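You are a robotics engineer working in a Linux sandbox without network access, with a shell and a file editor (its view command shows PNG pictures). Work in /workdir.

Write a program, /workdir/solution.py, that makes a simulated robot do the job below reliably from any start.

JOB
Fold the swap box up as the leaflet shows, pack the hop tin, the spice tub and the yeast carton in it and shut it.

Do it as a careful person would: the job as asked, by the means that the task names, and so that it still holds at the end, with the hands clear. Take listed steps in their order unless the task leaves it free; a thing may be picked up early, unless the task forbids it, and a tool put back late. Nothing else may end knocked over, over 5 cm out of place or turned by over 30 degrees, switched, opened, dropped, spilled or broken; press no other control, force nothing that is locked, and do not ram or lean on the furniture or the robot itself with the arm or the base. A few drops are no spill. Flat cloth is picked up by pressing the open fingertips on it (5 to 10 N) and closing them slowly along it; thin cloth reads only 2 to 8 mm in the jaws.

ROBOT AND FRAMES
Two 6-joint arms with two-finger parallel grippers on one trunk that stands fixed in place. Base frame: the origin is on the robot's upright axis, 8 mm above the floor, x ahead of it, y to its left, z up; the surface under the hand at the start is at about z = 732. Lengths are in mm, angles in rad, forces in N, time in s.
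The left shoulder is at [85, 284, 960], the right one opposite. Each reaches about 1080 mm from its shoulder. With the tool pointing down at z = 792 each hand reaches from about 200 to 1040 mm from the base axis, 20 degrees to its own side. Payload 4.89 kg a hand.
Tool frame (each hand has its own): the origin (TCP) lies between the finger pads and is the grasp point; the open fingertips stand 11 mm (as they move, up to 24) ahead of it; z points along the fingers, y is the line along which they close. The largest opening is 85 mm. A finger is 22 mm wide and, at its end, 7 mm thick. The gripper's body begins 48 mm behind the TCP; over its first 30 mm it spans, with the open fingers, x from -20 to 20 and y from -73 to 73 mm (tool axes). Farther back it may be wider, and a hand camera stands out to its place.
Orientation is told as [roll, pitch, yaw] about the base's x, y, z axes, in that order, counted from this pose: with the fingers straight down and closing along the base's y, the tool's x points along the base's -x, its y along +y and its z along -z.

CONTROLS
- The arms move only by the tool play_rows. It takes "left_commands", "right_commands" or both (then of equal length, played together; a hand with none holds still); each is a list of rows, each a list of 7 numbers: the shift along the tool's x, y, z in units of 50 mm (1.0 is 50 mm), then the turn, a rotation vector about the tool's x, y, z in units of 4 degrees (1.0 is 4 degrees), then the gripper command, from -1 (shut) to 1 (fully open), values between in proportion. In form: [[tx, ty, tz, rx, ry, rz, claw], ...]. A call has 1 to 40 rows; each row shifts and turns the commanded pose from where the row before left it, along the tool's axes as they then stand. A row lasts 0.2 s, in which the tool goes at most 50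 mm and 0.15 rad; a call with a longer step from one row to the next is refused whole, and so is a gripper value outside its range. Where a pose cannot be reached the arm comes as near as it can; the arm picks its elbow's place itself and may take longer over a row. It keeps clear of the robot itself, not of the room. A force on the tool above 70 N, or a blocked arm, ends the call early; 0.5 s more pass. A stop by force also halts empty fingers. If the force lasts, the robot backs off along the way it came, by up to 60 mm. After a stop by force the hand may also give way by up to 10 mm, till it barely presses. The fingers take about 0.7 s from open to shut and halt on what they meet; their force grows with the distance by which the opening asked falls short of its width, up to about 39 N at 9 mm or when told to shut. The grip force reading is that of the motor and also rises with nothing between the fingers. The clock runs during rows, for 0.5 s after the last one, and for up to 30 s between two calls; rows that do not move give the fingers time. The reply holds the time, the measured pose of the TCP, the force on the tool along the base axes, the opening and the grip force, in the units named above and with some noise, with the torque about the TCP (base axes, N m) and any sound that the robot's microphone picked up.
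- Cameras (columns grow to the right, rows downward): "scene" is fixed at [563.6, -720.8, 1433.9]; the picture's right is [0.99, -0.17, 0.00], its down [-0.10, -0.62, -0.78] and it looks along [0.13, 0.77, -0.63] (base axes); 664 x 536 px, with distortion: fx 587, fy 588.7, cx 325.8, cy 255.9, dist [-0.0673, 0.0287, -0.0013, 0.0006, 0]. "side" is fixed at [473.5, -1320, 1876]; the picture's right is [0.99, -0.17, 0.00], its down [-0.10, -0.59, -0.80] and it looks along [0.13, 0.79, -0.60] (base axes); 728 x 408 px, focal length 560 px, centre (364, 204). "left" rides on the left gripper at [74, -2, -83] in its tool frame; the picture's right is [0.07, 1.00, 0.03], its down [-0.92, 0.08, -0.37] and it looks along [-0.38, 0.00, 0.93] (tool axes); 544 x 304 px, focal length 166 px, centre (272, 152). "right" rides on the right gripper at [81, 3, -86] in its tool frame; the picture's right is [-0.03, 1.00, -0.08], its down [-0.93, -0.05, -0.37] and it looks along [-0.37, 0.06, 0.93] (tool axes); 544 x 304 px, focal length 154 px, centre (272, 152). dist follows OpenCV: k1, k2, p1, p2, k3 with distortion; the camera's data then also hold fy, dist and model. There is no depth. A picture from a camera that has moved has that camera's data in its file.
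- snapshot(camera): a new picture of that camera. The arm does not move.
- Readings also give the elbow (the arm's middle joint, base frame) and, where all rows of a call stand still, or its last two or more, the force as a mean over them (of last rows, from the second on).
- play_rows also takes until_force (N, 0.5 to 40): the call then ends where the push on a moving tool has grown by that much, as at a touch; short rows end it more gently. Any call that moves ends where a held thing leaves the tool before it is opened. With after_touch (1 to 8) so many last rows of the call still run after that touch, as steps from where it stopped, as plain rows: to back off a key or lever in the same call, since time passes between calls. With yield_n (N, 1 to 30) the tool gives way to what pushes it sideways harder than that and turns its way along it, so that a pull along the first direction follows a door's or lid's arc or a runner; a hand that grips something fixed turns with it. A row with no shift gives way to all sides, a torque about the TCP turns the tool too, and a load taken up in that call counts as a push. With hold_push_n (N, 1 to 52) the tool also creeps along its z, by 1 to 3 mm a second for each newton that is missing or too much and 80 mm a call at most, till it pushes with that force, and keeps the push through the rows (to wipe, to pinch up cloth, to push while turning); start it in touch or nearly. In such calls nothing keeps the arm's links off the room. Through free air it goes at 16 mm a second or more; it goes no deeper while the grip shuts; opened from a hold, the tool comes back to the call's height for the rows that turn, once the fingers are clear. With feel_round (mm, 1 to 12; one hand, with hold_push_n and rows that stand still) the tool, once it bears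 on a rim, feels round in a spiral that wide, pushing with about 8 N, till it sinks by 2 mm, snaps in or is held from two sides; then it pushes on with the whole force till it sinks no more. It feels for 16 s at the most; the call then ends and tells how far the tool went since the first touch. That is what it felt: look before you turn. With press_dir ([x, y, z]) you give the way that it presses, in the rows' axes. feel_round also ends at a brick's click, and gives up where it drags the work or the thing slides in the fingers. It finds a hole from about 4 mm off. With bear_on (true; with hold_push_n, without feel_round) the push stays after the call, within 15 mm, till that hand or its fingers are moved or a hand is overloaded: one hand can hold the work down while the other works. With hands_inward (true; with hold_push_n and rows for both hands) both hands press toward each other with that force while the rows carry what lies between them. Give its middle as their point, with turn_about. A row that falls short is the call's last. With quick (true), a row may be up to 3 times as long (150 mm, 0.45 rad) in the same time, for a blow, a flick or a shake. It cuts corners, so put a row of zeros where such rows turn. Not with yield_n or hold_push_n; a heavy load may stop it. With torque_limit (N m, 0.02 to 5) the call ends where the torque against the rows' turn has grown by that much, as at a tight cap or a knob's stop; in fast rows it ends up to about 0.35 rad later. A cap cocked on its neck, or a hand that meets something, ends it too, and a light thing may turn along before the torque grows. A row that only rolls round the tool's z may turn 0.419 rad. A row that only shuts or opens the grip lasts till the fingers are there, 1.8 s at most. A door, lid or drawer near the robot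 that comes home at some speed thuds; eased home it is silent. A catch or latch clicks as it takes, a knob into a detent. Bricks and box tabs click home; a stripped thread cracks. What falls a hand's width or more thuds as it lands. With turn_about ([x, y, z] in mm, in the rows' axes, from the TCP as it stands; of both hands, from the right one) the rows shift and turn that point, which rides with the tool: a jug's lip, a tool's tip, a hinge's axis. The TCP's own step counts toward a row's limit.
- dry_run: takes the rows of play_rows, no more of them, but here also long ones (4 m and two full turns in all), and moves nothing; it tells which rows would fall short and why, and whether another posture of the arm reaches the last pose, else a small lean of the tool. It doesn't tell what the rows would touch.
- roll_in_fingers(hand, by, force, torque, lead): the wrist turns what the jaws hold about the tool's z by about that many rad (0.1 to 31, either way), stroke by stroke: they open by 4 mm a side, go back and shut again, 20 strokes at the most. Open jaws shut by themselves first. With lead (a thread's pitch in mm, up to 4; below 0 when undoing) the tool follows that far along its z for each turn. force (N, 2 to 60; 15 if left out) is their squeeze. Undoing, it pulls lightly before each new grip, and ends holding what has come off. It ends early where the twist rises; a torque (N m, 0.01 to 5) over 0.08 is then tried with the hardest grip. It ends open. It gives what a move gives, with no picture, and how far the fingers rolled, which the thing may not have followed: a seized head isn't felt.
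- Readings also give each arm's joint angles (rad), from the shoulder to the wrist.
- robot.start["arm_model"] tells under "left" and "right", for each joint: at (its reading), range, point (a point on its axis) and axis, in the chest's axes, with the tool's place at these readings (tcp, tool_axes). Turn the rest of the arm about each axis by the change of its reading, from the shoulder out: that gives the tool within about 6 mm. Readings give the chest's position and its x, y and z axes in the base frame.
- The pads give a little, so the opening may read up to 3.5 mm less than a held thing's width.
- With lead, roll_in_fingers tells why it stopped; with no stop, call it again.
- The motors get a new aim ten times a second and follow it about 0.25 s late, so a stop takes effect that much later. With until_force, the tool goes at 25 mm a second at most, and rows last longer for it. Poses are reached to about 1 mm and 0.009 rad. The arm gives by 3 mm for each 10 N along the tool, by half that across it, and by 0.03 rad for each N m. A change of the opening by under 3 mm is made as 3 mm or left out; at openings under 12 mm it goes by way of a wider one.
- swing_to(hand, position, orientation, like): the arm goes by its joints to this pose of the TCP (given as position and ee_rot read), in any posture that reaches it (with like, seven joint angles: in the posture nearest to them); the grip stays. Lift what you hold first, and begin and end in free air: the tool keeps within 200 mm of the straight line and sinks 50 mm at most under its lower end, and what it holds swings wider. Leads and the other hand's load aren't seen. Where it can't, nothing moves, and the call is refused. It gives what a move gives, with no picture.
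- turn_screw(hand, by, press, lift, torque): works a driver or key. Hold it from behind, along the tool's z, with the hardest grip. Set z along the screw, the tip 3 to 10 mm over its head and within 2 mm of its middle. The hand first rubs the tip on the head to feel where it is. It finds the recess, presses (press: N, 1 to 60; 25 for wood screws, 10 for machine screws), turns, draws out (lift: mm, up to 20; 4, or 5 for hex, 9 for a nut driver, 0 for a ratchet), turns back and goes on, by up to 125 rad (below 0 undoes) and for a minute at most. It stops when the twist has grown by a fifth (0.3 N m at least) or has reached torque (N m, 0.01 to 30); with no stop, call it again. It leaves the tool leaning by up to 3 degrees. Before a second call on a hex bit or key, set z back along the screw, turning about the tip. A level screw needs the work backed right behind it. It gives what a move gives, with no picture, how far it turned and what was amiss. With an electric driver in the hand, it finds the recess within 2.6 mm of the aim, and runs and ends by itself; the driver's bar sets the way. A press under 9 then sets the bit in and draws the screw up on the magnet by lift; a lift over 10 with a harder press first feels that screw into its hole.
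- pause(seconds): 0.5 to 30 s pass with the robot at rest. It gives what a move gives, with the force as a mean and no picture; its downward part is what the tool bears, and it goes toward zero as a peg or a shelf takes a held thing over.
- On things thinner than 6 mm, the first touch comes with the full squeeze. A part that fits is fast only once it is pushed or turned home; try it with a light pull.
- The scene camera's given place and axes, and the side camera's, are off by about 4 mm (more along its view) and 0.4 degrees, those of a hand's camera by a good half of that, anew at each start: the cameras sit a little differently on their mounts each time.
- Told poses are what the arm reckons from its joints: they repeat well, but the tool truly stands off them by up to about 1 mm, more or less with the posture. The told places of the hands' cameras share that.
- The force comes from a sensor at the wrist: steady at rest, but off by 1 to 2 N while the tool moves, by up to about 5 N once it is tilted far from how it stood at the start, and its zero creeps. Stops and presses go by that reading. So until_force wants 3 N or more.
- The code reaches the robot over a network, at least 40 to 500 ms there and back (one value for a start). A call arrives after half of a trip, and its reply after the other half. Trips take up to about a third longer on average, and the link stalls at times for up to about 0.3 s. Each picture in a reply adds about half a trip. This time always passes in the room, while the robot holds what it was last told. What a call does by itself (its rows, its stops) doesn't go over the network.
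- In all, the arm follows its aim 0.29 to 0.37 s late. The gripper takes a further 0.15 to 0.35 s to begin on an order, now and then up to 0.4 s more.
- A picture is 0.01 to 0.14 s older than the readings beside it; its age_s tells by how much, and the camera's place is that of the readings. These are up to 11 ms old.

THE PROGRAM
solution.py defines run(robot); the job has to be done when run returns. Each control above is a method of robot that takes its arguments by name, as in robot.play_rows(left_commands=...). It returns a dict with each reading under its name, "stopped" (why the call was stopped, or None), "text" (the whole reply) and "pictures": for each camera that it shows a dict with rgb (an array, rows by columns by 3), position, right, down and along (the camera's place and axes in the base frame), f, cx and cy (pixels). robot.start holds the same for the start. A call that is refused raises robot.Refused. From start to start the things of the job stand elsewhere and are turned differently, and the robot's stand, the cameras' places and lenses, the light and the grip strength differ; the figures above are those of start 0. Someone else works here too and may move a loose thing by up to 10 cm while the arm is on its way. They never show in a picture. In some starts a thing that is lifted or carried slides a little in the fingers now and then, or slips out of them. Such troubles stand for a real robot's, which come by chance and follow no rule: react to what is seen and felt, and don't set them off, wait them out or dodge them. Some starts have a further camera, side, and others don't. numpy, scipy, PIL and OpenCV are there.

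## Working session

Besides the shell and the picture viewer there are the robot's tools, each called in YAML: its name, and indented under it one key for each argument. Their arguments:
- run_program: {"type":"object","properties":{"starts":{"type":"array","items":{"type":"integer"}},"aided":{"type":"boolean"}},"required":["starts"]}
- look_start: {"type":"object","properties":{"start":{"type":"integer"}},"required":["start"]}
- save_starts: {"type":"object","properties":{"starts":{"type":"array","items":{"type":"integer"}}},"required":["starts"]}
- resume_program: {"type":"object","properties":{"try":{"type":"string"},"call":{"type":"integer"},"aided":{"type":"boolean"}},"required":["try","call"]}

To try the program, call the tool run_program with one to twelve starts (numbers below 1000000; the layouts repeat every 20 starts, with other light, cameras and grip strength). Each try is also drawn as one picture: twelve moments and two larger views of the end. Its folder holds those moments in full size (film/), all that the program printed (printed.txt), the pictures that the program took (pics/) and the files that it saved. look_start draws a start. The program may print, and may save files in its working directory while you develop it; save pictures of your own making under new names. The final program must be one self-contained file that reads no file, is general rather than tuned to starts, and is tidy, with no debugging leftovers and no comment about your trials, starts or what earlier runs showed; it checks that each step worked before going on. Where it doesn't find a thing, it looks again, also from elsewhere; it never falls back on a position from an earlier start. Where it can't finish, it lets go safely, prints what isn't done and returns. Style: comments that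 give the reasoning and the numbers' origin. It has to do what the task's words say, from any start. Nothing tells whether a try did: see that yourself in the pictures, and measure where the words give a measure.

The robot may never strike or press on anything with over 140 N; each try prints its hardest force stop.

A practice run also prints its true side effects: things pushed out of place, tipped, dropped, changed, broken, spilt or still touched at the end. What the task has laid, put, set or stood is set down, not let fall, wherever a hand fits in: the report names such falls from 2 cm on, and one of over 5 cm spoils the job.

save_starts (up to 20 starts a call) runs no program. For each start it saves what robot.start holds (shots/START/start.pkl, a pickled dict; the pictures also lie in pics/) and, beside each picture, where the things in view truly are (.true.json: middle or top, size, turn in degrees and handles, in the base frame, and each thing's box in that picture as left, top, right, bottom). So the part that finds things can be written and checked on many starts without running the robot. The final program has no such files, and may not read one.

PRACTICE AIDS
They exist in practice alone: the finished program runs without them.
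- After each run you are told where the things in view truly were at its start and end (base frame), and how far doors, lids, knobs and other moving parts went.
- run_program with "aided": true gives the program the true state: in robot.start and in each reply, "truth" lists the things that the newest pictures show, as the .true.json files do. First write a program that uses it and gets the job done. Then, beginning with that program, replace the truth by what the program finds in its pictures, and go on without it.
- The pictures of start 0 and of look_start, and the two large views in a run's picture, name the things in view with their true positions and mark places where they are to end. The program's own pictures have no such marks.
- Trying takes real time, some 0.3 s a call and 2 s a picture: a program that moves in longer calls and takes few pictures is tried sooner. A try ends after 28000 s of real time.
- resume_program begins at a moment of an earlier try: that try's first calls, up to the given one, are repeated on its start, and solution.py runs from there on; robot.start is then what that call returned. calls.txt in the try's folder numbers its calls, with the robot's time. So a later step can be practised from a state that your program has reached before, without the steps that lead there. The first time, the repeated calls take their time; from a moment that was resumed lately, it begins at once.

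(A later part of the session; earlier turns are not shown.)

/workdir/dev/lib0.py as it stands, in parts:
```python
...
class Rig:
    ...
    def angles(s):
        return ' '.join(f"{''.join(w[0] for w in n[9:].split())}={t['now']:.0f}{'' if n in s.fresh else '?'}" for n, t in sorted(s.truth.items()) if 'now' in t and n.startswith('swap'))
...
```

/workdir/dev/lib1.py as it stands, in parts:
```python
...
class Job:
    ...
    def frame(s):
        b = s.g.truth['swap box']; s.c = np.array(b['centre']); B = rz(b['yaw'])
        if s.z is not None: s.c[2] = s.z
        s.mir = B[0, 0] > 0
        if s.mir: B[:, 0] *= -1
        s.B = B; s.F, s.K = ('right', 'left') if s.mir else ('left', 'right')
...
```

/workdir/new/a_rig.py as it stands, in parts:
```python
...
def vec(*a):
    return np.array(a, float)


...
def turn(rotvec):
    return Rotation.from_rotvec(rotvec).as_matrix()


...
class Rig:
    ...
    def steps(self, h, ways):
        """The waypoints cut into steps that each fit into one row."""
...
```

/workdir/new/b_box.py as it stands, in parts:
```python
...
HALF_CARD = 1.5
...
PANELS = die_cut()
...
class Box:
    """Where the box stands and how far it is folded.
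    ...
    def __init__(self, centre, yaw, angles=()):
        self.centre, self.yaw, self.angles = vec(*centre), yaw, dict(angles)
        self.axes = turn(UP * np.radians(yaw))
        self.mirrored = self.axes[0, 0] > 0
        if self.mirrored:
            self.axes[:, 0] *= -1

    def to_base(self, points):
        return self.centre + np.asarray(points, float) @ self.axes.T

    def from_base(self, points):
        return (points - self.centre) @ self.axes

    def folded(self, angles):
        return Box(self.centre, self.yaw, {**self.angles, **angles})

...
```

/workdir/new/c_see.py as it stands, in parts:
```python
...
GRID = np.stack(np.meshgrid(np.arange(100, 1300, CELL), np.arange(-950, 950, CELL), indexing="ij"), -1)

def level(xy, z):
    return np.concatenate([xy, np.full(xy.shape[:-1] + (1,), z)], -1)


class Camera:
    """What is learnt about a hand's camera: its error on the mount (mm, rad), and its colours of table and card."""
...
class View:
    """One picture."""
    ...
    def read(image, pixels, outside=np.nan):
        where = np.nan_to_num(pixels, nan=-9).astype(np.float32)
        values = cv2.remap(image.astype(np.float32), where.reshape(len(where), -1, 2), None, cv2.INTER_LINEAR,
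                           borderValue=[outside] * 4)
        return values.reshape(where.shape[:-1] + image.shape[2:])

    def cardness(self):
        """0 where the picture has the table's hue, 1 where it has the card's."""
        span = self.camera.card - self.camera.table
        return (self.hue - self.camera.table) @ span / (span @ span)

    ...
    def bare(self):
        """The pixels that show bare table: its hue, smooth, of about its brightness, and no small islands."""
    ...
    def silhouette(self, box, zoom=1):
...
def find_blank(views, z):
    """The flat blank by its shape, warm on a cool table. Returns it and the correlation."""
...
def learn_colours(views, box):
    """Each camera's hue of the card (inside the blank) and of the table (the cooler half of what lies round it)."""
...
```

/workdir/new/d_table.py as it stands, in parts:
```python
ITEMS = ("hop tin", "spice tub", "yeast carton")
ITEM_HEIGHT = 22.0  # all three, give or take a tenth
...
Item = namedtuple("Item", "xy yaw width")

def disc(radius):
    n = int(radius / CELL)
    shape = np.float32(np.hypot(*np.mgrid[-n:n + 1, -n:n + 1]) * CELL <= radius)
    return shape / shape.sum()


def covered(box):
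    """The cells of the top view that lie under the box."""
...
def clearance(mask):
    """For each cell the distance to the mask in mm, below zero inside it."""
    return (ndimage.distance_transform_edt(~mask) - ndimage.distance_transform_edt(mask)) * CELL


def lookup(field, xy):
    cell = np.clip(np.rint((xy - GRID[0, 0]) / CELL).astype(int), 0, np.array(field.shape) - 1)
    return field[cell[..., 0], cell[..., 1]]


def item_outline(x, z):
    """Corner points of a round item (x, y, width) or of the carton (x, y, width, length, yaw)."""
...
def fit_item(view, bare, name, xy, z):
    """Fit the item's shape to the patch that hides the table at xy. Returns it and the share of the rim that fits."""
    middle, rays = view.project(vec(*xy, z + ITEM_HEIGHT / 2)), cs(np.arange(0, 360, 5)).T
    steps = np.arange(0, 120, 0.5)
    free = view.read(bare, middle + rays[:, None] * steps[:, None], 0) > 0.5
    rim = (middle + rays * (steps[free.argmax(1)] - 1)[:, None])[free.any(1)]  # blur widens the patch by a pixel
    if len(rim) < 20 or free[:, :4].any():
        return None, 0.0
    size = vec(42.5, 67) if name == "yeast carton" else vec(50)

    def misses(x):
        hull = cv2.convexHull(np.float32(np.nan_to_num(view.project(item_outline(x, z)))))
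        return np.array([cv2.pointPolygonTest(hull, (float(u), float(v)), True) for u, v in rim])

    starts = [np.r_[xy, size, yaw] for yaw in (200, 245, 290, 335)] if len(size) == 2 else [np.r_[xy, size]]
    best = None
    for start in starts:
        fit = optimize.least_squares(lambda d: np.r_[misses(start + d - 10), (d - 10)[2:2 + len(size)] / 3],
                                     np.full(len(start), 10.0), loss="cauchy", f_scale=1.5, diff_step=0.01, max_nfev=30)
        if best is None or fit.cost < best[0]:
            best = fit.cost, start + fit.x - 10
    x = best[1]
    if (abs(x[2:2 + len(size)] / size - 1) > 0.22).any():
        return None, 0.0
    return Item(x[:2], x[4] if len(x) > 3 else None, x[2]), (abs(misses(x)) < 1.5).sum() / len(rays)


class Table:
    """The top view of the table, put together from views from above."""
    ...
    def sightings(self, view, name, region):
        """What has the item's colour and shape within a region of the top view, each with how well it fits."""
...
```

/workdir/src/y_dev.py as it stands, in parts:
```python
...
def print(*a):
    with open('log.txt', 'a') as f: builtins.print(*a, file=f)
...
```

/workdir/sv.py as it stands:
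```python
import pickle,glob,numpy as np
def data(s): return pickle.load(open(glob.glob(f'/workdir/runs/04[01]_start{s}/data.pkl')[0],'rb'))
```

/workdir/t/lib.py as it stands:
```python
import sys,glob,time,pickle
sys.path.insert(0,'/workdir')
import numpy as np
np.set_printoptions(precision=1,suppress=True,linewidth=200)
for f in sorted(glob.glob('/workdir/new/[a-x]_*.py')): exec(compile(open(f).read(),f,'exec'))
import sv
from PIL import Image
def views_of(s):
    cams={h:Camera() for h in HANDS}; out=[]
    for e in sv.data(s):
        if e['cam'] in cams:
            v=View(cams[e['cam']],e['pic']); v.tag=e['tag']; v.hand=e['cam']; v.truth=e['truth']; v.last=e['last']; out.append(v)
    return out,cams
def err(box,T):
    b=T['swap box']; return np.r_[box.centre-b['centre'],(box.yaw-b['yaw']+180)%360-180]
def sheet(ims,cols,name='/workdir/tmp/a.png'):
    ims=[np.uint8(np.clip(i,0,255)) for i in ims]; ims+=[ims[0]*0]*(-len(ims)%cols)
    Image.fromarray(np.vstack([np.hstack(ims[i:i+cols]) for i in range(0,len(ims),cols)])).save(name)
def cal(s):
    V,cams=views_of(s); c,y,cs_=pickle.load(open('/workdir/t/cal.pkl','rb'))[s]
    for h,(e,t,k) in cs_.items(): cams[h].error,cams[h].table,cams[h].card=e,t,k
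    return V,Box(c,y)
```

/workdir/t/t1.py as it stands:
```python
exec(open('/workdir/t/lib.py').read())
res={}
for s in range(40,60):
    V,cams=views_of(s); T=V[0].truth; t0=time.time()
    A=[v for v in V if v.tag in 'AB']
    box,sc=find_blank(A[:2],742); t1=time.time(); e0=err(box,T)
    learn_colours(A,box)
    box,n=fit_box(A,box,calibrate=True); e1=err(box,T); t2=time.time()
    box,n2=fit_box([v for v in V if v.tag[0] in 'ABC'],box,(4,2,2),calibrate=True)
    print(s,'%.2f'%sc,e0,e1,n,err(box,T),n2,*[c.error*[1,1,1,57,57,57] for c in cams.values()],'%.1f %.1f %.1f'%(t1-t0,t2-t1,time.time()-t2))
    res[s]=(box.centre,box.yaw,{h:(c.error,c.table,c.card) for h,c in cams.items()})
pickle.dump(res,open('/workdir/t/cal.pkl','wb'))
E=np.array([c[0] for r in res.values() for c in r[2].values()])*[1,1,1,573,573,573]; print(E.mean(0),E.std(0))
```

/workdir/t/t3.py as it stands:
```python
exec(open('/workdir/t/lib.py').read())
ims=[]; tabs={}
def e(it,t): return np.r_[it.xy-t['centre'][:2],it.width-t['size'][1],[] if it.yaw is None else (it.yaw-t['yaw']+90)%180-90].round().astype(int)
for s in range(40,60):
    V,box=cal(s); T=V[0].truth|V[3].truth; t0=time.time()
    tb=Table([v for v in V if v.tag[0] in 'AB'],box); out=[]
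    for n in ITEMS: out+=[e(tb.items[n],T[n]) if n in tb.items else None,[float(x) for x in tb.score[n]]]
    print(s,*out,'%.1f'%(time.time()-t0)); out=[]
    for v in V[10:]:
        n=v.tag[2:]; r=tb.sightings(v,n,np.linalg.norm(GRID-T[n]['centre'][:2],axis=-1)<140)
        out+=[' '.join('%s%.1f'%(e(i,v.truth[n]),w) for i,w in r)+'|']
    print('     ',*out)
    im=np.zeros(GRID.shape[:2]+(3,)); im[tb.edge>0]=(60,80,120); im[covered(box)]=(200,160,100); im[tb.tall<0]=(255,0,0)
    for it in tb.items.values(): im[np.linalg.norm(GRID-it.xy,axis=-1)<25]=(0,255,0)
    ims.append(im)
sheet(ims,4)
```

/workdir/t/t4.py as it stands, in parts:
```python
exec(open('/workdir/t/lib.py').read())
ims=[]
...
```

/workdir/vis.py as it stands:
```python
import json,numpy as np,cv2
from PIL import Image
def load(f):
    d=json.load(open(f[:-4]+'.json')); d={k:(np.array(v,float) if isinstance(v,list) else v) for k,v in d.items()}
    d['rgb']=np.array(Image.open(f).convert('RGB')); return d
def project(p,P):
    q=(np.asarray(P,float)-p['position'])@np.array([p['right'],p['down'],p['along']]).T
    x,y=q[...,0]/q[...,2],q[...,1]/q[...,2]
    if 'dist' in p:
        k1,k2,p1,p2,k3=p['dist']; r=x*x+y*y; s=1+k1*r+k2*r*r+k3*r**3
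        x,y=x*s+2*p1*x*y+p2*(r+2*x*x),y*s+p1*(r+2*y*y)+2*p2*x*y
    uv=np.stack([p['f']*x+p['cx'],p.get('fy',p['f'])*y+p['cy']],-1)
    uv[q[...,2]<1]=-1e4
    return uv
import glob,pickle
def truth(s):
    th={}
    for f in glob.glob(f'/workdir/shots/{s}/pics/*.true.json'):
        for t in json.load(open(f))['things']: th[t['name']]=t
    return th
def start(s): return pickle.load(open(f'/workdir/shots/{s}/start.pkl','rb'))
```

View /workdir/tmp/a.png

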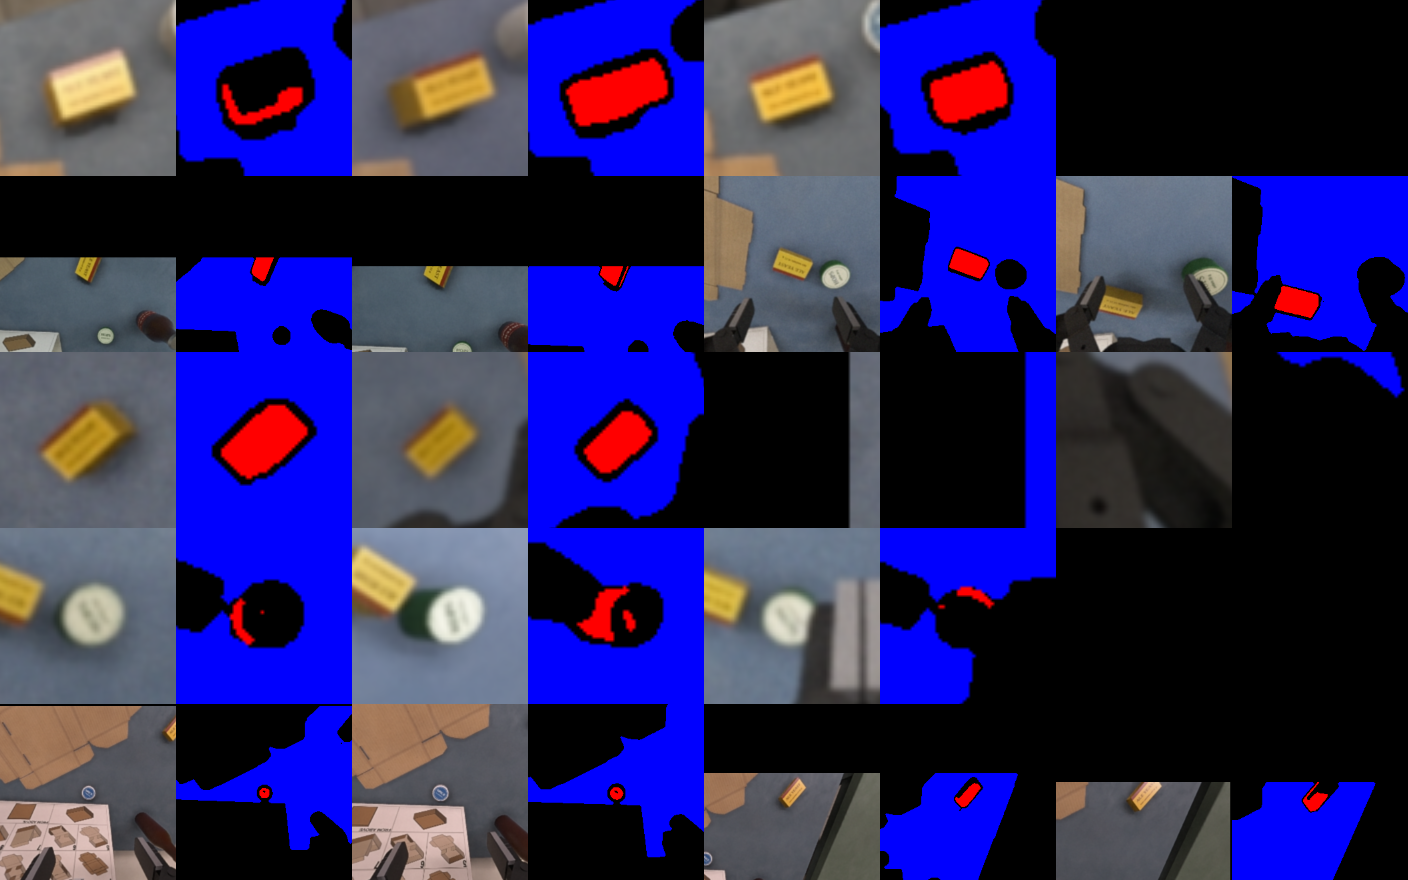

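```bash
cd /workdir && cat runs/040_start47/log.txt | cut -c1-330 | head -20; cat runs/041_start50/log.txt | cut -c1-330| head; grep -h '>>' runs/0[234]*/log.txt | sed 's/[0-9.]\+/N/g' | cut -c1-140 | sort | uniq -c | sort -rn | head -12; python3 -c "
import vis
m=vis.start(0)['arm_model']['left']
print({k:v for k,v in m.items() if k!='joints'}); 
for j in m['joints']: print(j)
"; grep -h press runs/034*/log.txt runs/039*/log.txt runs/027*/log.txt| head -8; cat runs/039*/log.txt | cut -c1-110
```

```text
0 [(np.float64(0.2), np.float64(0.003)), (np.float64(0.4), np.float64(0.002))] ["left joints allow a turn about the tool's z of: [4.189, -1.92]", "right joints allow a turn about the tool's z of: [3.665, -2.443]"]
85 [(np.float64(0.4), np.float64(0.004)), (np.float64(0.5), np.float64(0.004))] ["left joints allow a turn about the tool's z of: [2.618, -3.316]", "right joints allow a turn about the tool's z of: [2.094, -3.84]"]
-85 [(np.float64(0.8), np.float64(0.0)), (np.float64(0.7), np.float64(0.0))] ["left joints allow a turn about the tool's z of: [5.585, -0.349]", "right joints allow a turn about the tool's z of: [5.061, -0.873]"]
   >> left hand out of reach, approached as far as the arm can: row 10 (row 10: joint 3 at its end (1 is at the shoulder); short by 40.0 mm and 0.0 rad)
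hop tin [907.0, 169.0, 758.0] [907.0, 169.0, 758.0]
   >> left hand out of reach, approached as far as the arm can: row 3 (row 3: joint 3 at its end (1 is at the shoulder); short by 39.0 mm and 0.0 rad)
spice tub [516.0, -501.0, 757.0] [516.0, -501.0, 757.0]
   >> left hand out of reach, approached as far as the arm can: row 1 (row 1: joint 3 at its end (1 is at the shoulder); short by 38.0 mm and 0.0 rad)
yeast carton [712.0, 118.0, 757.0] [712.0, 118.0, 757.0]
   >> left hand out of reach, approached as far as the arm can: row 3 (row 3: joint 3 at its end (1 is at the shoulder); short by 39.0 mm and 0.0 rad)
0 [(np.float64(0.9), np.float64(0.004)), (np.float64(1.2), np.float64(0.001))] ["left joints allow a turn about the tool's z of: [3.84, -2.269]", "right joints allow a turn about the tool's z of: [3.316, -2.793]"]
85 [(np.float64(1.1), np.float64(0.006)), (np.float64(1.2), np.float64(0.004))] ["left joints allow a turn about the tool's z of: [2.269, -3.665]", "right joints allow a turn about the tool's z of: [1.745, -4.189]"]
-85 [(np.float64(0.8), np.float64(0.004)), (np.float64(0.8), np.float64(0.002))] ["left joints allow a turn about the tool's z of: [5.236, -0.698]", "right joints allow a turn about the tool's z of: [4.712, -1.222]"]
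hop tin [547.0, -568.0, 748.0] [547.0, -568.0, 748.0]
   >> left hand out of reach, approached as far as the arm can: row 11 (row 11: joint 3 at its end (1 is at the shoulder); short by 20.0 mm and 0.0 rad)
spice tub [817.0, 6.0, 748.0] [817.0, 6.0, 748.0]
   >> left hand out of reach, approached as far as the arm can: row 3 (row 3: joint 3 at its end (1 is at the shoulder); short by 42.0 mm and 0.0 rad)
   >> left hand out of reach, approached as far as the arm can: row 1 (row 1: joint 3 at its end (1 is at the shoulder); short by 38.0 mm and 0.0 rad)
yeast carton [624.0, 315.0, 747.0] [624.0, 315.0, 747.0]
   >> left hand out of reach, approached as far as the arm can: row 3 (row 3: joint 3 at its end (1 is at the shoulder); short by 42.0 mm and 0.0 rad)
     25    >> left joints allow a turn about the tool's z of: [N, -N]
     24    >> right joints allow a turn about the tool's z of: [N, -N]
      8    >> left hand out of reach, approached as far as the arm can: row N (row N: joint N at its end (N is at the shoulder); short by N mm and N
      1    >> stopped in row N (left hand): the held thing left the tool; the commanded pose is now the measured one
      1    >> heard: click, click
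{'at': [-0.18431, 0.25901, 0.0, 1.71583, 1.97467, 1.57027, -0.18431], 'range': [[-2.96706, 2.96706], [-1.65806, 1.95477], [0.0, 0.0], [0.03491, 2.86234], [-1.15192, 4.76475], [-2.96706, 2.96706], [-3.05433, 3.05433]], 'point': [[60.0, 420.0, 0.0], [85.3, 284.3, 0.0], [85.3, 284.3, 0.0], [168.3, 433.1, 410.8], [522.6, 499.1, 256.7], [545.9, 374.3, 256.7], [644.2, 392.5, 156.6]], 'axis': [[0.0, 0.0, -1.0], [-0.1832, 0.9831, 0.0], [0.0, 0.0, 0.0], [-0.1832, 0.9831, 0.0], [0.1832, -0.9831, 0.0], [0.9831, 0.1832, -0.0003], [0.0002, 0.0005, 1.0]], 'slides': [False, False, False, False, False, False, False], 'tcp': [644.2, 392.5, 14.6], 'tool_axes': [[-1.0, 0.0, 0.0002], [0.0, 1.0, -0.0005], [-0.0002, -0.0005, -1.0]]}
243s press [  0.4 221.8   3.4] F [-6.3 -1.8 49.2] -
273s press [  0.2 220.9   3.4] F [ 7.3  1.4 49.8] -
300s press [  0.2 220.9   3.3] F [ 1.8 -8.  50.7] -
308s press [  0.4 221.2   3.7] F [ 2.2 -8.6 48.7] fw=90 iw=86 lbe=84 llw=91 ls=90 rbe=85 rlw=92 rs=90 wt=94 -
334s press [-0.4 -0.4  1.2] F [ 0.2  0.5 33.4] -
368s press [  0.2 -75.3  55.5] F [-0.3  0.3 35.3] rfe=90 -
12s press [-0.3 15.3  3.7] F [-9.3 -1.7 49.3] -
40s press [ 0.3 15.5  3.7] F [ 6.9  1.  50.1] -
== resync t=296.0
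== flap t=297.7
308s press [  0.4 221.2   3.7] F [ 2.2 -8.6 48.7] fw=90 iw=86 lbe=84 llw=91 ls=90 rbe=85 rlw=92 rs=90 wt=94 -
316s lift [  0.  333.6  26.8] F [ 2.9 14.9  7.4] lf=39
321s flap [ -0.1 302.6  30.6] F [-0.5  4.1  1.1] lf=84
323s off [ -0.8 349.2  26.2] F [-0.7  0.1  0.7] lf=40
== back_up t=322.9
334s press [-0.4 -0.4  1.2] F [ 0.2  0.5 33.4] -
337s on [ -0.3 305.3  13.1] F [-1.   1.7 -0.2] bw=2 l=2
339s lift10 [ -0.1 298.9  49.8] F [-0.5  1.3 -0.8] bw=8 l=7
341s lift20 [ -0.4 286.5  85.2] F [ 0.4  1.3 -0.4] bw=14 l=12
343s lift30 [ -0.4 267.6 118. ] F [-0.1  1.5  0.1] bw=22 l=14 lf=42
346s lift50 [ -0.5 215.1 172.4] F [-1.6  2.1  0.8] bw=41 lbe=86 lf=44 rbe=86
349s lift70 [ -0.3 147.7 205.2] F [-0.6  1.9  1.4] bw=60 lbe=88 l=16 lf=47 rbe=88
352s lift92 [ -0.3  65.9 211.5] F [-0.2  0.4  0.4] bw=82 lbe=89
359s rest [ -0.6 290.9 143. ] F [-0.1  0.3  0.5] bw=35 lbe=85 l=5 lf=40 rbe=86
== shut t=361.6
368s press [  0.2 -75.3  55.5] F [-0.3  0.3 35.3] rfe=90 -
374s up [ -0.9  95.6 167.2] F [-0.3  1.3  0.3] bw=82 l=11
376s lid20 [ -0.4  55.4 161. ] F [-1.2  1.3  0.6] bw=90 l=18
378s lid30 [ -0.4  52.6 125.7] F [-0.4  0.8  2. ] l=28
380s lid45 [-0.2 56.3 91.2] F [0.9 1.4 2.7] lbe=90 l=43 rbe=90
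382s F off [-0.8 56.4 91.2] F [0.1 0.9 2.7]
384s lid68 [-0.8 43.5 76. ] F [0.3 0.5 1.8] l=64 BOX [ 0.2 -5.4  0.2] 0.0 t0
387s tuck40 [ -0.2 -91.6 104.2] F [-2.5 -5.8 -1.1] l=57 lf=54
388s tuck60 [ -0.1 -87.8  95.5] F [-2.  -6.3 -0.6] lf=66
389s tuck80 [  0.  -81.4  88.3] F [-0.7 -6.3 -0.4] lf=79 BOX [-0.3 -0.9  0.2] 1.0 t0
390s tuck97 [ -0.1 -73.7  83.9] F [-2.8 -5.3 -2.3] lf=91 BOX [-0.3 -0.9  0.2] 1.0 t0
392s in72 [  0.5 -76.   67.5] F [ 0.6 -3.9 -3.8] l=61 lf=100 BOX [-0.2 -6.3  0.2] 1.0 t0
392s K [-1.6 43.4 77.6] F [ 0.5  6.6 16.7] BOX [-0.2 -6.3  0.2] 1.0 t0
393s in77 [  0.4 -77.   56.7] F [ 1.7 -4.2  4.4] bw=89 l=76 lf=102 BOX [-0.2 -6.3  0.2] 1.0 t0
393s K [-0.9 41.3 67.7] F [-2.1  1.2  2.7] BOX [-0.2 -6.3  0.2] 1.0 t0
395s off [   0.8 -100.3   69.6] F [0.6 0.7 0.4] lf=96 BOX [-0.2 -6.3  0.2] 1.0 t0
396s lid84 [-0.9 40.3 62.4] F [0.2 1.1 3.7] l=83 lf=94 BOX [-0.2 -6.3  0.2] 1.0 t0
397s lid88 [-1.1 39.4 57.7] F [-0.3  1.2  2. ] l=88 lf=91 BOX [-0.2 -6.3  0.2] 1.0 t0
398s lid92 [-0.9 39.1 53.9] F [-1.2  1.1  2.2] l=93 lf=87 BOX [-0.2 -6.3  0.2] 1.0 t0
399s lid95 [-0.8 38.5 52.7] F [-0.   0.2  5.3] BOX [-0.2 -6.3  0.2] 1.0 t0
402s up [ -0.6  39.5 150.1] F [-0.6 -0.4 -0.1] l=95 lf=85 BOX [-0.2 -6.3  0.2] 1.0 t0
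410s later [ -0.6  39.5 150. ] F [-0.5 -0.3 -0.1] BOX [-0.2 -6.3  0.2] 1.0 t0
410s end [ -0.8 -93.9  69.6] F [0.6 0.3 0.3]Traceback (most recent call last):
  File "<string>", line 5, in <module>
    for j in m['joints']: print(j)
             ~^^^^^^^^^^
KeyError: 'joints'
```

```bash
cd /workdir && python3 - <<'E'
p='new/d_table.py'; s=open(p).read()
s=s.replace("(steps[free.argmax(1)] - 1)[:, None])[free.any(1)]  # blur widens the patch by a pixel","(steps[free.argmax(1)] - 2)[:, None])[free.any(1)]  # blur widens the patch by 2 pixels")
s+='''

def spread_over(x0, x1, y0, y1):
    """Points at most 25 mm apart all over a rectangle."""
    return np.array([(x, y) for x in np.linspace(x0, x1, int((x1 - x0) / 25) + 2)
                     for y in np.linspace(y0, y1, int((y1 - y0) / 25) + 2)])


# The room that folding takes, in the box's frame. Fingertips come down on the table up to 30 mm outside
# the edges that they lift; higher up the hand is 40 mm wider, and leaning wrists stand out at both ends.
BLANK_RIM = np.concatenate([points[::8, :2] for points, _ in RIMS.values()])
LOW_ROOM = np.concatenate([spread_over(-170, 170, -150, 275), spread_over(-85, 85, -225, 365)])
HIGH_ROOM = np.concatenate([spread_over(-180, 180, -150, 290), spread_over(-100, 100, -380, 490)])
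MIDDLE = vec(0, 70, 0)  # of the blank


def between(a, b, t):
    """The blank a share t of the way from a to b, turning about its middle."""
    yaw = a.yaw + t * ((b.yaw - a.yaw + 180) % 360 - 180)
    return Box(a.to_base(MIDDLE) * (1 - t) + b.to_base(MIDDLE) * t - turn(UP * np.radians(yaw)) @ MIDDLE, yaw)


def spots(box, points):
    return box.to_base(level(points, 0))[:, :2]


def choose_place(table, box):
    """Where the blank is best folded, and the points on the table that sliding it there and folding it take."""
    centres = GRID[60:150:2, 120:260:2].reshape(-1, 2)  # 400 to 850 mm ahead, 350 mm to either side
    ends = ("right", "left") if box.mirrored else ("left", "right")
    across = 0 if box.mirrored else 180
    radii = {name: item_radius(name, item) for name, item in table.items.items()}

    def costs(centres, yaw):
        def at(points):
            return centres[:, None] + spots(Box((0, 0, 0), yaw), np.array(points, float))

        def short(have, want):
            return np.maximum(want - have.min(1), 0)

        # Wrists that roll a quarter turn either way allow 30 degrees from lying straight across.
        askew = abs((yaw - across + 180) % 360 - 180)
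        cost = 0.1 * askew ** 2 + 10 * max(askew - 24, 0) ** 2
        cost = cost + short(lookup(table.tall, at(HIGH_ROOM)), 25) ** 2
        cost += short(lookup(table.edge, at([(86, -191), (86, 333)])), 35) ** 2
        cost += 0.1 * short(lookup(table.edge, at([(170, -138), (170, 280)])), 25) ** 2
        for h, work in zip(ends, ([(-160, 17), (160, 17), (0, -260), (0, 222)], [(-160, 120), (160, 220), (0, 400), (0, 0)])):
            reach = np.linalg.norm(at(work) - SHOULDER[h], axis=-1)
            cost += 0.1 * short(-reach, -760) ** 2 + 0.1 * short(reach, 400) ** 2
        for name, item in table.items.items():
            gap = np.linalg.norm(at(LOW_ROOM) - item.xy, axis=-1) - radii[name]
            cost += np.minimum(0.2 * short(gap, 50) ** 2, 400)
        return cost

    options = [(costs(box.centre[None, :2], box.yaw)[0] - 60, box)]  # not worth sliding it for less
    for yaw in across + np.arange(-30, 31, 3):
        cost = costs(centres, yaw) + 0.2 * np.linalg.norm(centres - box.centre[:2], axis=1)
        options += [(cost[i], Box((*centres[i], box.centre[2]), yaw)) for i in np.argsort(cost)[:40]]

    def sweep(goal):
        return np.concatenate([spots(between(box, goal, t), BLANK_RIM) for t in np.linspace(0, 1, 13)])

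    def in_the_way(goal):
        def gap(points, name):
            return np.linalg.norm(points - table.items[name].xy, axis=1).min() - radii[name]

        return [name for name in table.items if gap(spots(goal, LOW_ROOM), name) < 10
                or gap(sweep(goal), name) < min(10, gap(spots(box, BLANK_RIM), name) - 2)]

    def total(option):
        cost, goal = option
        scrape = min(10, lookup(table.tall, spots(box, BLANK_RIM)).min()) - lookup(table.tall, sweep(goal)).min()
        return cost + 300 * len(in_the_way(goal)) + 200 * max(scrape, 0)

    best = min(options, key=total)
    table.cost = best[0], total(best)
    goal = best[1]
    return goal, in_the_way(goal), np.concatenate([sweep(goal), spots(goal, LOW_ROOM)])
'''
s=s.replace('''def disc(radius):''','''def item_radius(name, item):
    """Of the circle round an item; the carton is 1.6 times as long as it is wide."""
    return item.width / 2 * (np.hypot(1, 1.6) if name == "yeast carton" else 1)


def disc(radius):''')
open(p,'w').write(s)
p='new/a_rig.py'; s=open(p).read()
s=s.replace('''UP = np''','''SHOULDER = {"left": np.array([85.0, 284.0]), "right": np.array([85.0, -284.0])}
UP = np''')
open(p,'w').write(s)
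E
cat > t/t5.py <<'E'
exec(open('/workdir/t/lib.py').read())
ims=[]
for s in range(40,60):
    V,box=cal(s); T=V[0].truth|V[3].truth
    tb=Table([v for v in V if v.tag[0] in 'AB'],box); t0=time.time()
    goal,way,pts=choose_place(tb,box)
    print(s,box.centre[:2],round(box.yaw),'->',goal.centre[:2],round(goal.yaw),way,np.round(tb.cost),'%.1fs'%(time.time()-t0),[round(np.linalg.norm(tb.items[n].xy-T[n]['centre'][:2])) for n in ITEMS],[tb.score[n][:2] for n in ITEMS].__repr__().replace('np.float64',''))
    im=np.zeros(GRID.shape[:2]+(3,)); im[tb.edge>0]=(60,80,120); im[covered(box)]=(110,100,90); im[covered(goal)]=(200,160,100); im[tb.tall<0]=(255,0,0)
    for it in tb.items.values(): im[np.linalg.norm(GRID-it.xy,axis=-1)<25]=(0,255,0)
    for p in ((spots(goal,HIGH_ROOM)-GRID[0,0])/CELL).astype(int): im[p[0],p[1]]=255
    ims.append(im)
sheet(ims,4)
E
python3 t/t5.py
```

```text
40 [658.6 117.1] -140 -> [630.  70.] 192 ['yeast carton'] [ 833. 1133.] 5.6s [2, 1, 1] [[(2.0)], [(2.93)], [(3.88)]]
41 [629.1  36. ] -157 -> [620.  60.] 192 [] [95. 95.] 5.6s [2, 1, 3] [[(3.76)], [(3.62)], [(2.0)]]
42 [560.8  -6.6] -27 -> [ 610. -140.] 3 ['spice tub'] [432. 732.] 5.5s [1, 1, 1] [[(2.0)], [(3.99)], [(2.0), (0.61)]]
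43 [567.9  27.7] -160 -> [590.  70.] 180 [] [110. 110.] 5.8s [3, 1, 2] [[(1.9)], [(2.94)], [(2.78), (1.12)]]
44 [587.4 219.4] -158 -> [580. 200.] 186 [] [215. 215.] 5.7s [0, 1, 1] [[(3.79)], [(1.94)], [(2.0)]]
45 [542.    5.7] -25 -> [580. -30.] -3 [] [643. 643.] 5.5s [1, 1, 4] [[(3.0)], [(3.83)], [(2.94)]]
46 [787.5  98. ] -178 -> [670.  60.] 183 [] [389. 389.] 5.9s [3, 2, 2] [[(2.0), (0.54)], [(2.88)], [(2.0)]]
47 [ 654.2 -229.3] 31 -> [ 640. -120.] -6 ['yeast carton'] [ 705. 1005.] 5.6s [0, 0, 1] [[(2.0)], [(2.0)], [(3.86)]]
48 [549.6  97.7] 160 -> [620.  50.] 183 [] [18. 18.] 5.9s [2, 1, 2] [[(1.49)], [(2.78)], [(2.75)]]
49 [572.9 107.2] -180 -> [630. -10.] 186 ['hop tin'] [480. 780.] 5.4s [1, 1, 0] [[(3.99)], [(2.99)], [(2.83)]]
50 [ 617.6 -134.5] 20 -> [ 590. -140.] 0 [] [101. 101.] 6.0s [1, 0, 1] [[(1.88)], [(3.26)], [(3.64)]]
51 [491.9 -44.6] -27 -> [560. -10.] -12 [] [315. 315.] 5.7s [2, 1, 2] [[(2.97)], [(2.9)], [(3.0)]]
52 [578.  233.7] -175 -> [570. 170.] 201 [] [635. 635.] 5.4s [1, 1, 5] [[(3.88)], [(1.57)], [(2.78)]]
53 [590.5 248.3] -173 -> [590. 120.] 186 ['spice tub'] [429. 729.] 5.4s [1, 2, 5] [[(1.83)], [(3.88)], [(1.49)]]
54 [806.8  32.6] 161 -> [680. -10.] 156 [] [1193. 1193.] 5.6s [1, 1, 1] [[(3.68), (0.51)], [(2.0)], [(1.85)]]
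55 [708.4 -19.9] 154 -> [670.  40.] 171 [] [268. 268.] 5.9s [2, 1, 3] [[(2.0)], [(3.0)], [(1.88)]]
56 [537.2 129.3] -121 -> [610. 170.] 186 [] [138. 138.] 5.6s [1, 1, 2] [[(2.85)], [(2.61)], [(4.0)]]
57 [470.  145.9] -164 -> [540. 120.] 192 [] [475. 475.] 5.3s [1, 1, 3] [[(2.81)], [(2.78)], [(2.0)]]
58 [571.9  -0. ] -28 -> [550.   0.] -12 [] [511. 511.] 5.4s [1, 1, 2] [[(1.53)], [(1.86)], [(1.86)]]
59 [654.3 -30. ] 177 -> [630. -20.] 180 ['hop tin'] [688. 988.] 5.1s [1, 1, 0] [[(3.11)], [(3.9)], [(3.62)]]
```

View /workdir/tmp/a.png

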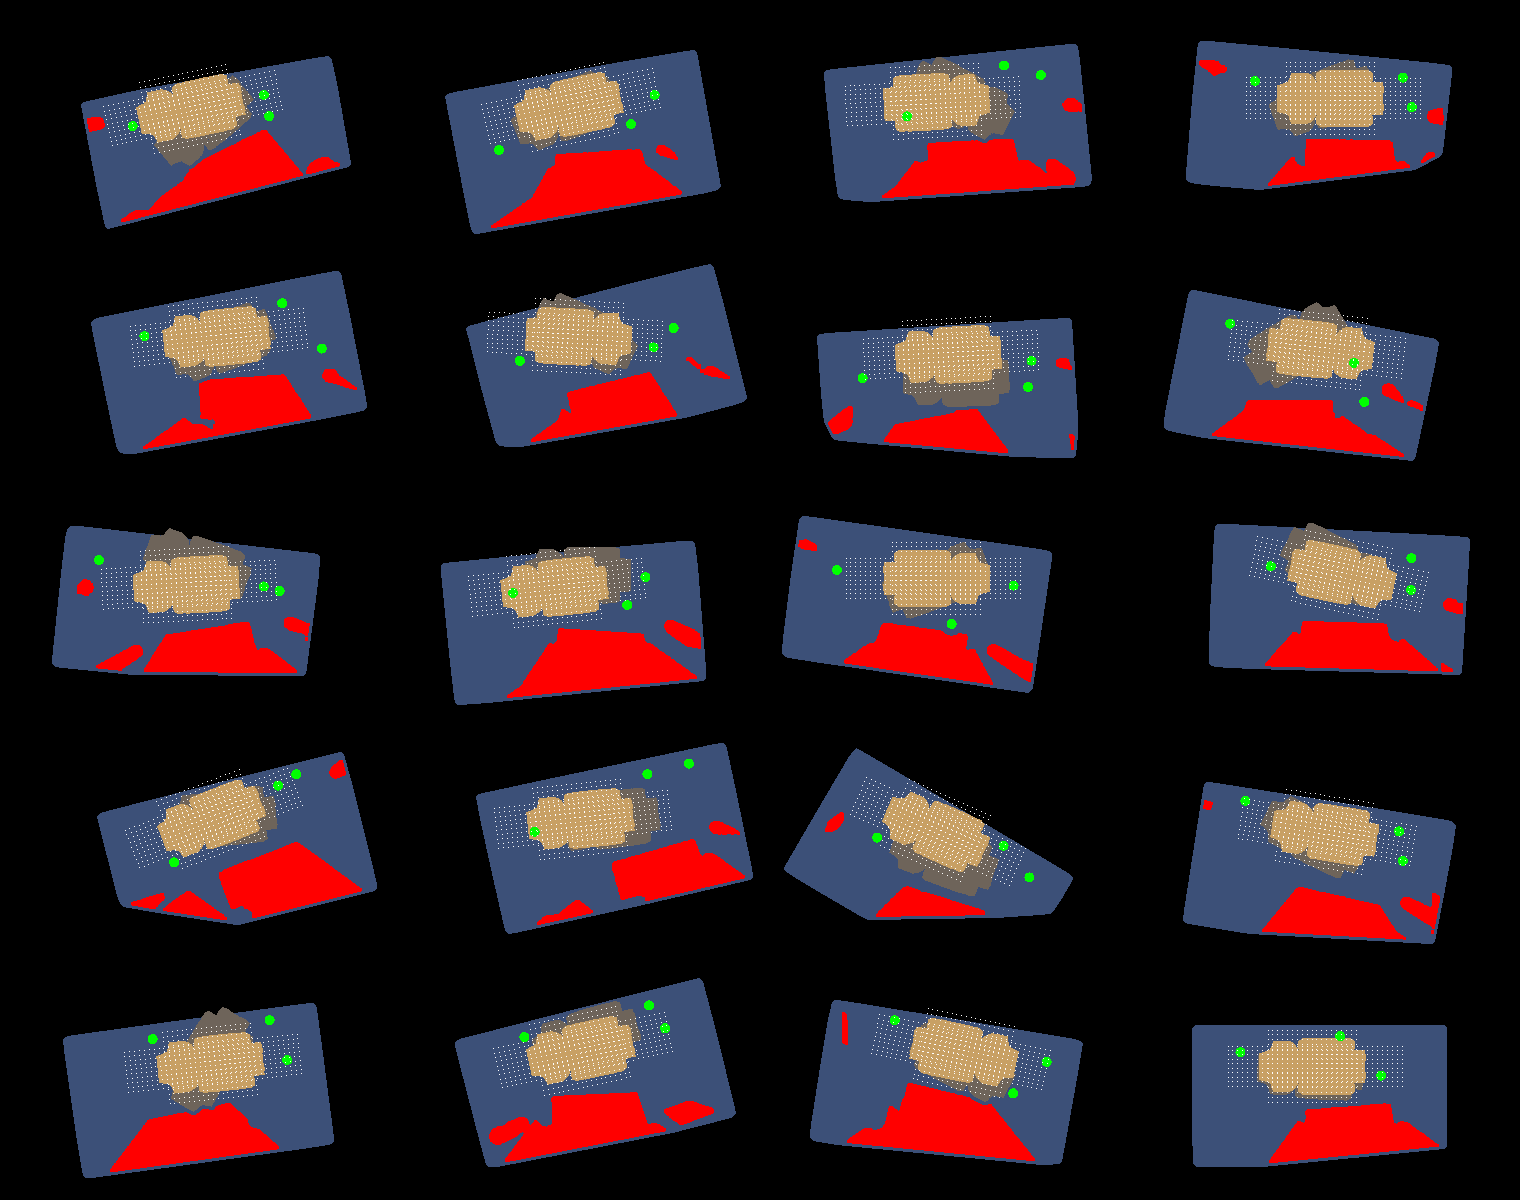

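```bash
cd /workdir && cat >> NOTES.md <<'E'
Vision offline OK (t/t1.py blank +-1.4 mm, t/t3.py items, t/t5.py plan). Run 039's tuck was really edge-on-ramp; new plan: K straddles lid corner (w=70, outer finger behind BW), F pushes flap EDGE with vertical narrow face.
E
cat > new/a_rig.py <<'E'
"""Fold the swap box as its leaflet shows, pack the three items in it and shut it.

The order is the leaflet's: sides, ears, front wall, inner wall, wings and flap, back wall, lid; the items
go in before the lid comes down. One hand holds the card down while the other folds. After each step the
hand cameras measure where the box stands and how far it is folded, and a step that fell short is repeated.
Lengths are in mm, angles in degrees, forces in N.
"""
from collections import namedtuple
from functools import partial

import cv2
import numpy as np
from scipy import ndimage, optimize
from scipy.spatial.transform import Rotation

HANDS = ("left", "right")
SHOULDER = {"left": np.array([85.0, 284.0]), "right": np.array([85.0, -284.0])}
UP = np.array([0.0, 0.0, 1.0])
DOWN = np.diag([-1.0, 1.0, -1.0])  # the tool's axes at roll = pitch = yaw = 0


class Setback(Exception):
    """A step did not work; the text says what was seen or felt."""


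def vec(*a):
    return np.array(a, float)


def cs(degrees):
    return vec(np.cos(np.radians(degrees)), np.sin(np.radians(degrees)))


def angle_of(v):
    return np.degrees(np.arctan2(v[1], v[0]))


def wrap(degrees, period=360):
    return (degrees + period / 2) % period - period / 2


def turn(rotvec):
    return Rotation.from_rotvec(rotvec).as_matrix()


def yawed(degrees):
    return turn(UP * np.radians(degrees))


def turn_between(R, Q):
    return Rotation.from_matrix(R.T @ Q).as_rotvec()


def level(xy, z):
    """Points of a level plane."""
    xy = np.asarray(xy, float)
    return np.concatenate([xy, np.full(xy.shape[:-1] + (1,), z)], -1)


# ---------------------------------------------------------------- the arms

# A waypoint: TCP, tool axes, jaw opening, and the longest step (mm a row) on the way to it.
Way = namedtuple("Way", "p R w step")


def ahead(w):
    """How far the fingertips stand ahead of the TCP: they swing on 57.5 mm links, 24.3 mm when shut."""
    return np.sqrt(57.5 ** 2 - (w / 2 - 5.7) ** 2) - 32.9


class Rig:
    """Both arms. Rows are steps from the commanded pose, so that pose is tracked here as `aim`."""

    def __init__(self, robot):
        self.robot, self.last = robot, robot.start
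        self.aim = {h: Way(*self.pose(h), self.opening(h), 30) for h in HANDS}
        self.zero = {h: np.zeros(3) for h in HANDS}
        self.clicks = 0

    def pose(self, h):
        return vec(*self.last[h + "_position"]), Rotation.from_euler("xyz", self.last[h + "_ee_rot"]).as_matrix() @ DOWN

    def opening(self, h):
        return self.last[h + "_opening"]

    def tip(self, h):
        p, R = self.pose(h)
        return p + R[:, 2] * ahead(self.opening(h))

    def force(self, h):
        return vec(*self.last[h + "_force"]) - self.zero[h]

    def tare(self, h):
        """In free air: take up the arm's last millimetre of error and the force sensor's creep."""
        p, R = self.pose(h)
        within_noise = np.linalg.norm(turn_between(R, self.aim[h].R)) < 0.012
        self.aim[h] = self.aim[h]._replace(p=p, R=self.aim[h].R if within_noise else R)
        self.zero[h] = vec(*self.last[h + "_force"])

    def steps(self, h, ways):
        """The waypoints cut into steps that each fit into one row."""
        a, out = self.aim[h], []
        for b in ways:
            rotvec = turn_between(a.R, b.R)
            n = int(np.ceil(max(np.linalg.norm(b.p - a.p) / b.step, np.linalg.norm(rotvec) / 0.14, 1)))
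            out += [b._replace(p=a.p + (b.p - a.p) * t, R=a.R @ turn(rotvec * t)) for t in np.arange(1, n + 1) / n]
            a = b
        return out

    def rows(self, h, steps):
        return [[float(x) for x in (*(a.R.T @ (b.p - a.p) / 50), *(turn_between(a.R, b.R) / np.radians(4)),
                                    np.clip(b.w / 42.5 - 1, -1, 1))] for a, b in zip([self.aim[h]] + steps, steps)]

    def play(self, paths, **options):
        """Play {hand: waypoints}. Returns why the robot did not get to the end, or None."""
        steps = {h: self.steps(h, ways) for h, ways in paths.items()}
        n = max(map(len, steps.values()))
        steps = {h: s + s[-1:] * (n - len(s)) for h, s in steps.items()}
        for i in range(0, n, 40):
            part = {h: s[i:i + 40] for h, s in steps.items()}
            self.last = self.robot.play_rows(**{h + "_commands": self.rows(h, s) for h, s in part.items()}, **options)
            self.clicks += self.last["text"].count("click")
            self.aim.update({h: s[-1] for h, s in part.items()})
            # A stop sets the commanded pose of both hands to where they are; so does falling short, for one hand.
            reset = [h for h in HANDS if self.last["stopped"] or h + " hand out of reach" in self.last["text"]]
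            for h in reset:
                self.aim[h] = Way(*self.pose(h), self.aim[h].w, 30)
            if reset:
                return self.last["stopped"] or "out of reach"
        return None

    def wait(self, seconds):
        self.last = self.robot.pause(seconds=seconds)
E
python3 - <<'E'
p='/workdir/new/c_see.py'; s=open(p).read()
s=s.replace('''def level(xy, z):
    return np.concatenate([xy, np.full(xy.shape[:-1] + (1,), z)], -1)


''','')
s+='''

def fold_angle(views, box, name, angles):
    """The first of these angles at which the box's outline holds about the most card and the least table."""
    weights = [np.float32(abs(card - 1) < 0.3) - (abs(card) < 0.18) for card in (v.cardness() for v in views)]
    scores = np.array([sum((v.silhouette(box.folded({name: a})) * w).sum() for v, w in zip(views, weights)) for a in angles])
    return float(angles[np.argmax(scores > scores.max() - 30)])
'''
open(p,'w').write(s)
p='/workdir/new/b_box.py'; s=open(p).read()
s=s.replace('''        self.axes = turn(UP * np.radians(yaw))
        self.mirrored = self.axes[0, 0] > 0
        if self.mirrored:
            self.axes[:, 0] *= -1
''','''        self.axes = yawed(yaw)
        self.mirrored = self.axes[0, 0] > 0
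        if self.mirrored:
            self.axes[:, 0] *= -1
        self.hands = HANDS[::-1] if self.mirrored else HANDS  # the one at the front end, the one at the lid's
''')
open(p,'w').write(s)
p='/workdir/new/d_table.py'; s=open(p).read()
s=s.replace('''    ends = ("right", "left") if box.mirrored else ("left", "right")\n''','').replace("zip(ends,","zip(box.hands,")
open(p,'w').write(s)
E
cat > new/e_work.py <<'E'


# ---------------------------------------------------------------- what all steps share

STIFFNESS = vec(3.2, 3.2, 2.5)  # N/mm of arm and fingers together, across the tool and along it
TALL = 275.0  # fingertips this high above the table pass over a bottle


class Work:
    """The arms, what is known of the box and the table, and small moves in the box's frame."""

    def __init__(self, robot):
        self.rig = Rig(robot)
        self.cameras = {h: Camera() for h in HANDS}
        self.box = self.table = None
        self.survey_views = []

    def views(self, hands=HANDS):
        return [View(self.cameras[h], self.rig.robot.snapshot(camera=h)["pictures"][h]) for h in hands]

    def both(self, paths):
        stopped = self.rig.play(paths)
        if stopped:
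            raise Setback(stopped)

    def go(self, h, *ways):
        self.both({h: ways})

    def tip(self, h):
        return self.box.from_base(self.rig.tip(h))

    def force(self, h):
        return self.rig.force(h) @ self.box.axes

    def shifted(self, h, by, step=30.0):
        aim = self.rig.aim[h]
        return aim._replace(p=aim.p + self.box.axes @ vec(*by), step=step)

    def press(self, h, want):
        """Shift the aim of a hand that is in touch till it feels this force."""
        for _ in range(4):
            error = self.force(h) - vec(*want)
            if np.linalg.norm(error) < 3.5:
                break
            self.go(h, self.shifted(h, error / STIFFNESS, 6))

    def hold(self, h, y, lean, force):
        """Pin the card to the table with the shut fingertips, leaning away from the other hand."""
        self.go(h, self.box.at((0, y, 90), lean), self.box.at((0, y, 12), lean))
        self.rig.tare(h)
        self.go(h, self.box.at((0, y, -6), lean, step=4))
        self.press(h, force)

    def lifted(self, h, height):
        """The way up to a height in the base frame. The press comes off first, so that the card isn't dragged."""
        slack = self.rig.aim[h]._replace(p=self.rig.pose(h)[0], step=6)
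        rise = max(height - self.rig.tip(h)[2], 0)
        return [slack, slack._replace(p=slack.p + UP * min(rise, 6)), slack._replace(p=slack.p + UP * rise, step=35)]

    def let_go(self, *hands, height=100.0):
        self.both({h: self.lifted(h, self.box.centre[2] + height) for h in hands})

    def look_down(self, roll=90.0):
        """Both hands over the ends of the box. Rolled outward, the pictures' long side spans its width."""
        front, rear = self.box.hands
        height = max(130, self.box.from_base(self.box.rims()[0])[:, 2].max() + 50)
        self.both({h: self.lifted(h, self.box.centre[2] + height - 30) + [self.box.at((0, y, height), roll=r, step=40)] * 2
                   for h, y, r in ((front, -110, -roll), (rear, 250, roll))})
        for h in HANDS:
            self.rig.tare(h)
        return self.views()

    def inspect(self, *names):
        """Let go and measure the box anew. The named panels may stand at any angle, the others near their last."""
        views = self.look_down()
        for name in names:
            self.box = self.box.folded({name: fold_angle(views, self.box, name, range(0, 112, 4))})
        box, agreeing = fit_box(views, self.box, (12, 6, 3, 2), {name: 3 for name in self.box.angles})
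        if agreeing < 120:
            raise Setback("the box is not where and as it should be")
        self.box = box

    def expect(self, name, least, most=115):
        if not least <= self.box.angles[name] <= most:
            raise Setback(f"the {name} stands at {self.box.angles[name]:.0f} degrees")

    def upright(self, xy, height, yaw=0.0, w=0.0, step=40.0):
        """The waypoint with the fingers straight down and their tips at a height above the table."""
        return Way(vec(*xy, self.table.z + height + ahead(w)), yawed(yaw) @ DOWN, w, step)

    def travel(self, h, xy, height, yaw, w, step=40.0):
        """Up, across and down, no higher than the box and the tall things near the way call for."""
        start, aim = self.rig.tip(h), self.rig.aim[h]
        line = np.linspace(start[:2], xy, 30)
        rims = self.box.rims()[0]
        near = np.linalg.norm(rims[:, None, :2] - line, axis=-1).min(1) < 80
        over = max(height, rims[near, 2].max(initial=0) - self.table.z + 35)
        if lookup(self.table.tall, line).min() < 110:  # the camera stands out by 100 mm
            over = max(over, TALL)
        # The yaw changes by way of its mean, since the wrist can't roll through the half turn.
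        halfway = (angle_of(-aim.R[:, 0]) + yaw) / 2
        top = max(over, start[2] - self.table.z)
        stopped = self.rig.play({h: self.lifted(h, self.table.z + over)[2:] + [
            self.upright(line.mean(0), (top + over) / 2, halfway, w, step), self.upright(xy, over, yaw, w, step)]})
        if stopped not in (None, "out of reach"):  # far out, the arm reaches only on the way down
            raise Setback(stopped)
        self.go(h, *[self.upright(xy, height, yaw, w, 30)] * 2)

    def park(self, h):
        self.travel(h, SHOULDER[h] * (5.5, 1.5), TALL + 20, 0, self.rig.aim[h].w)

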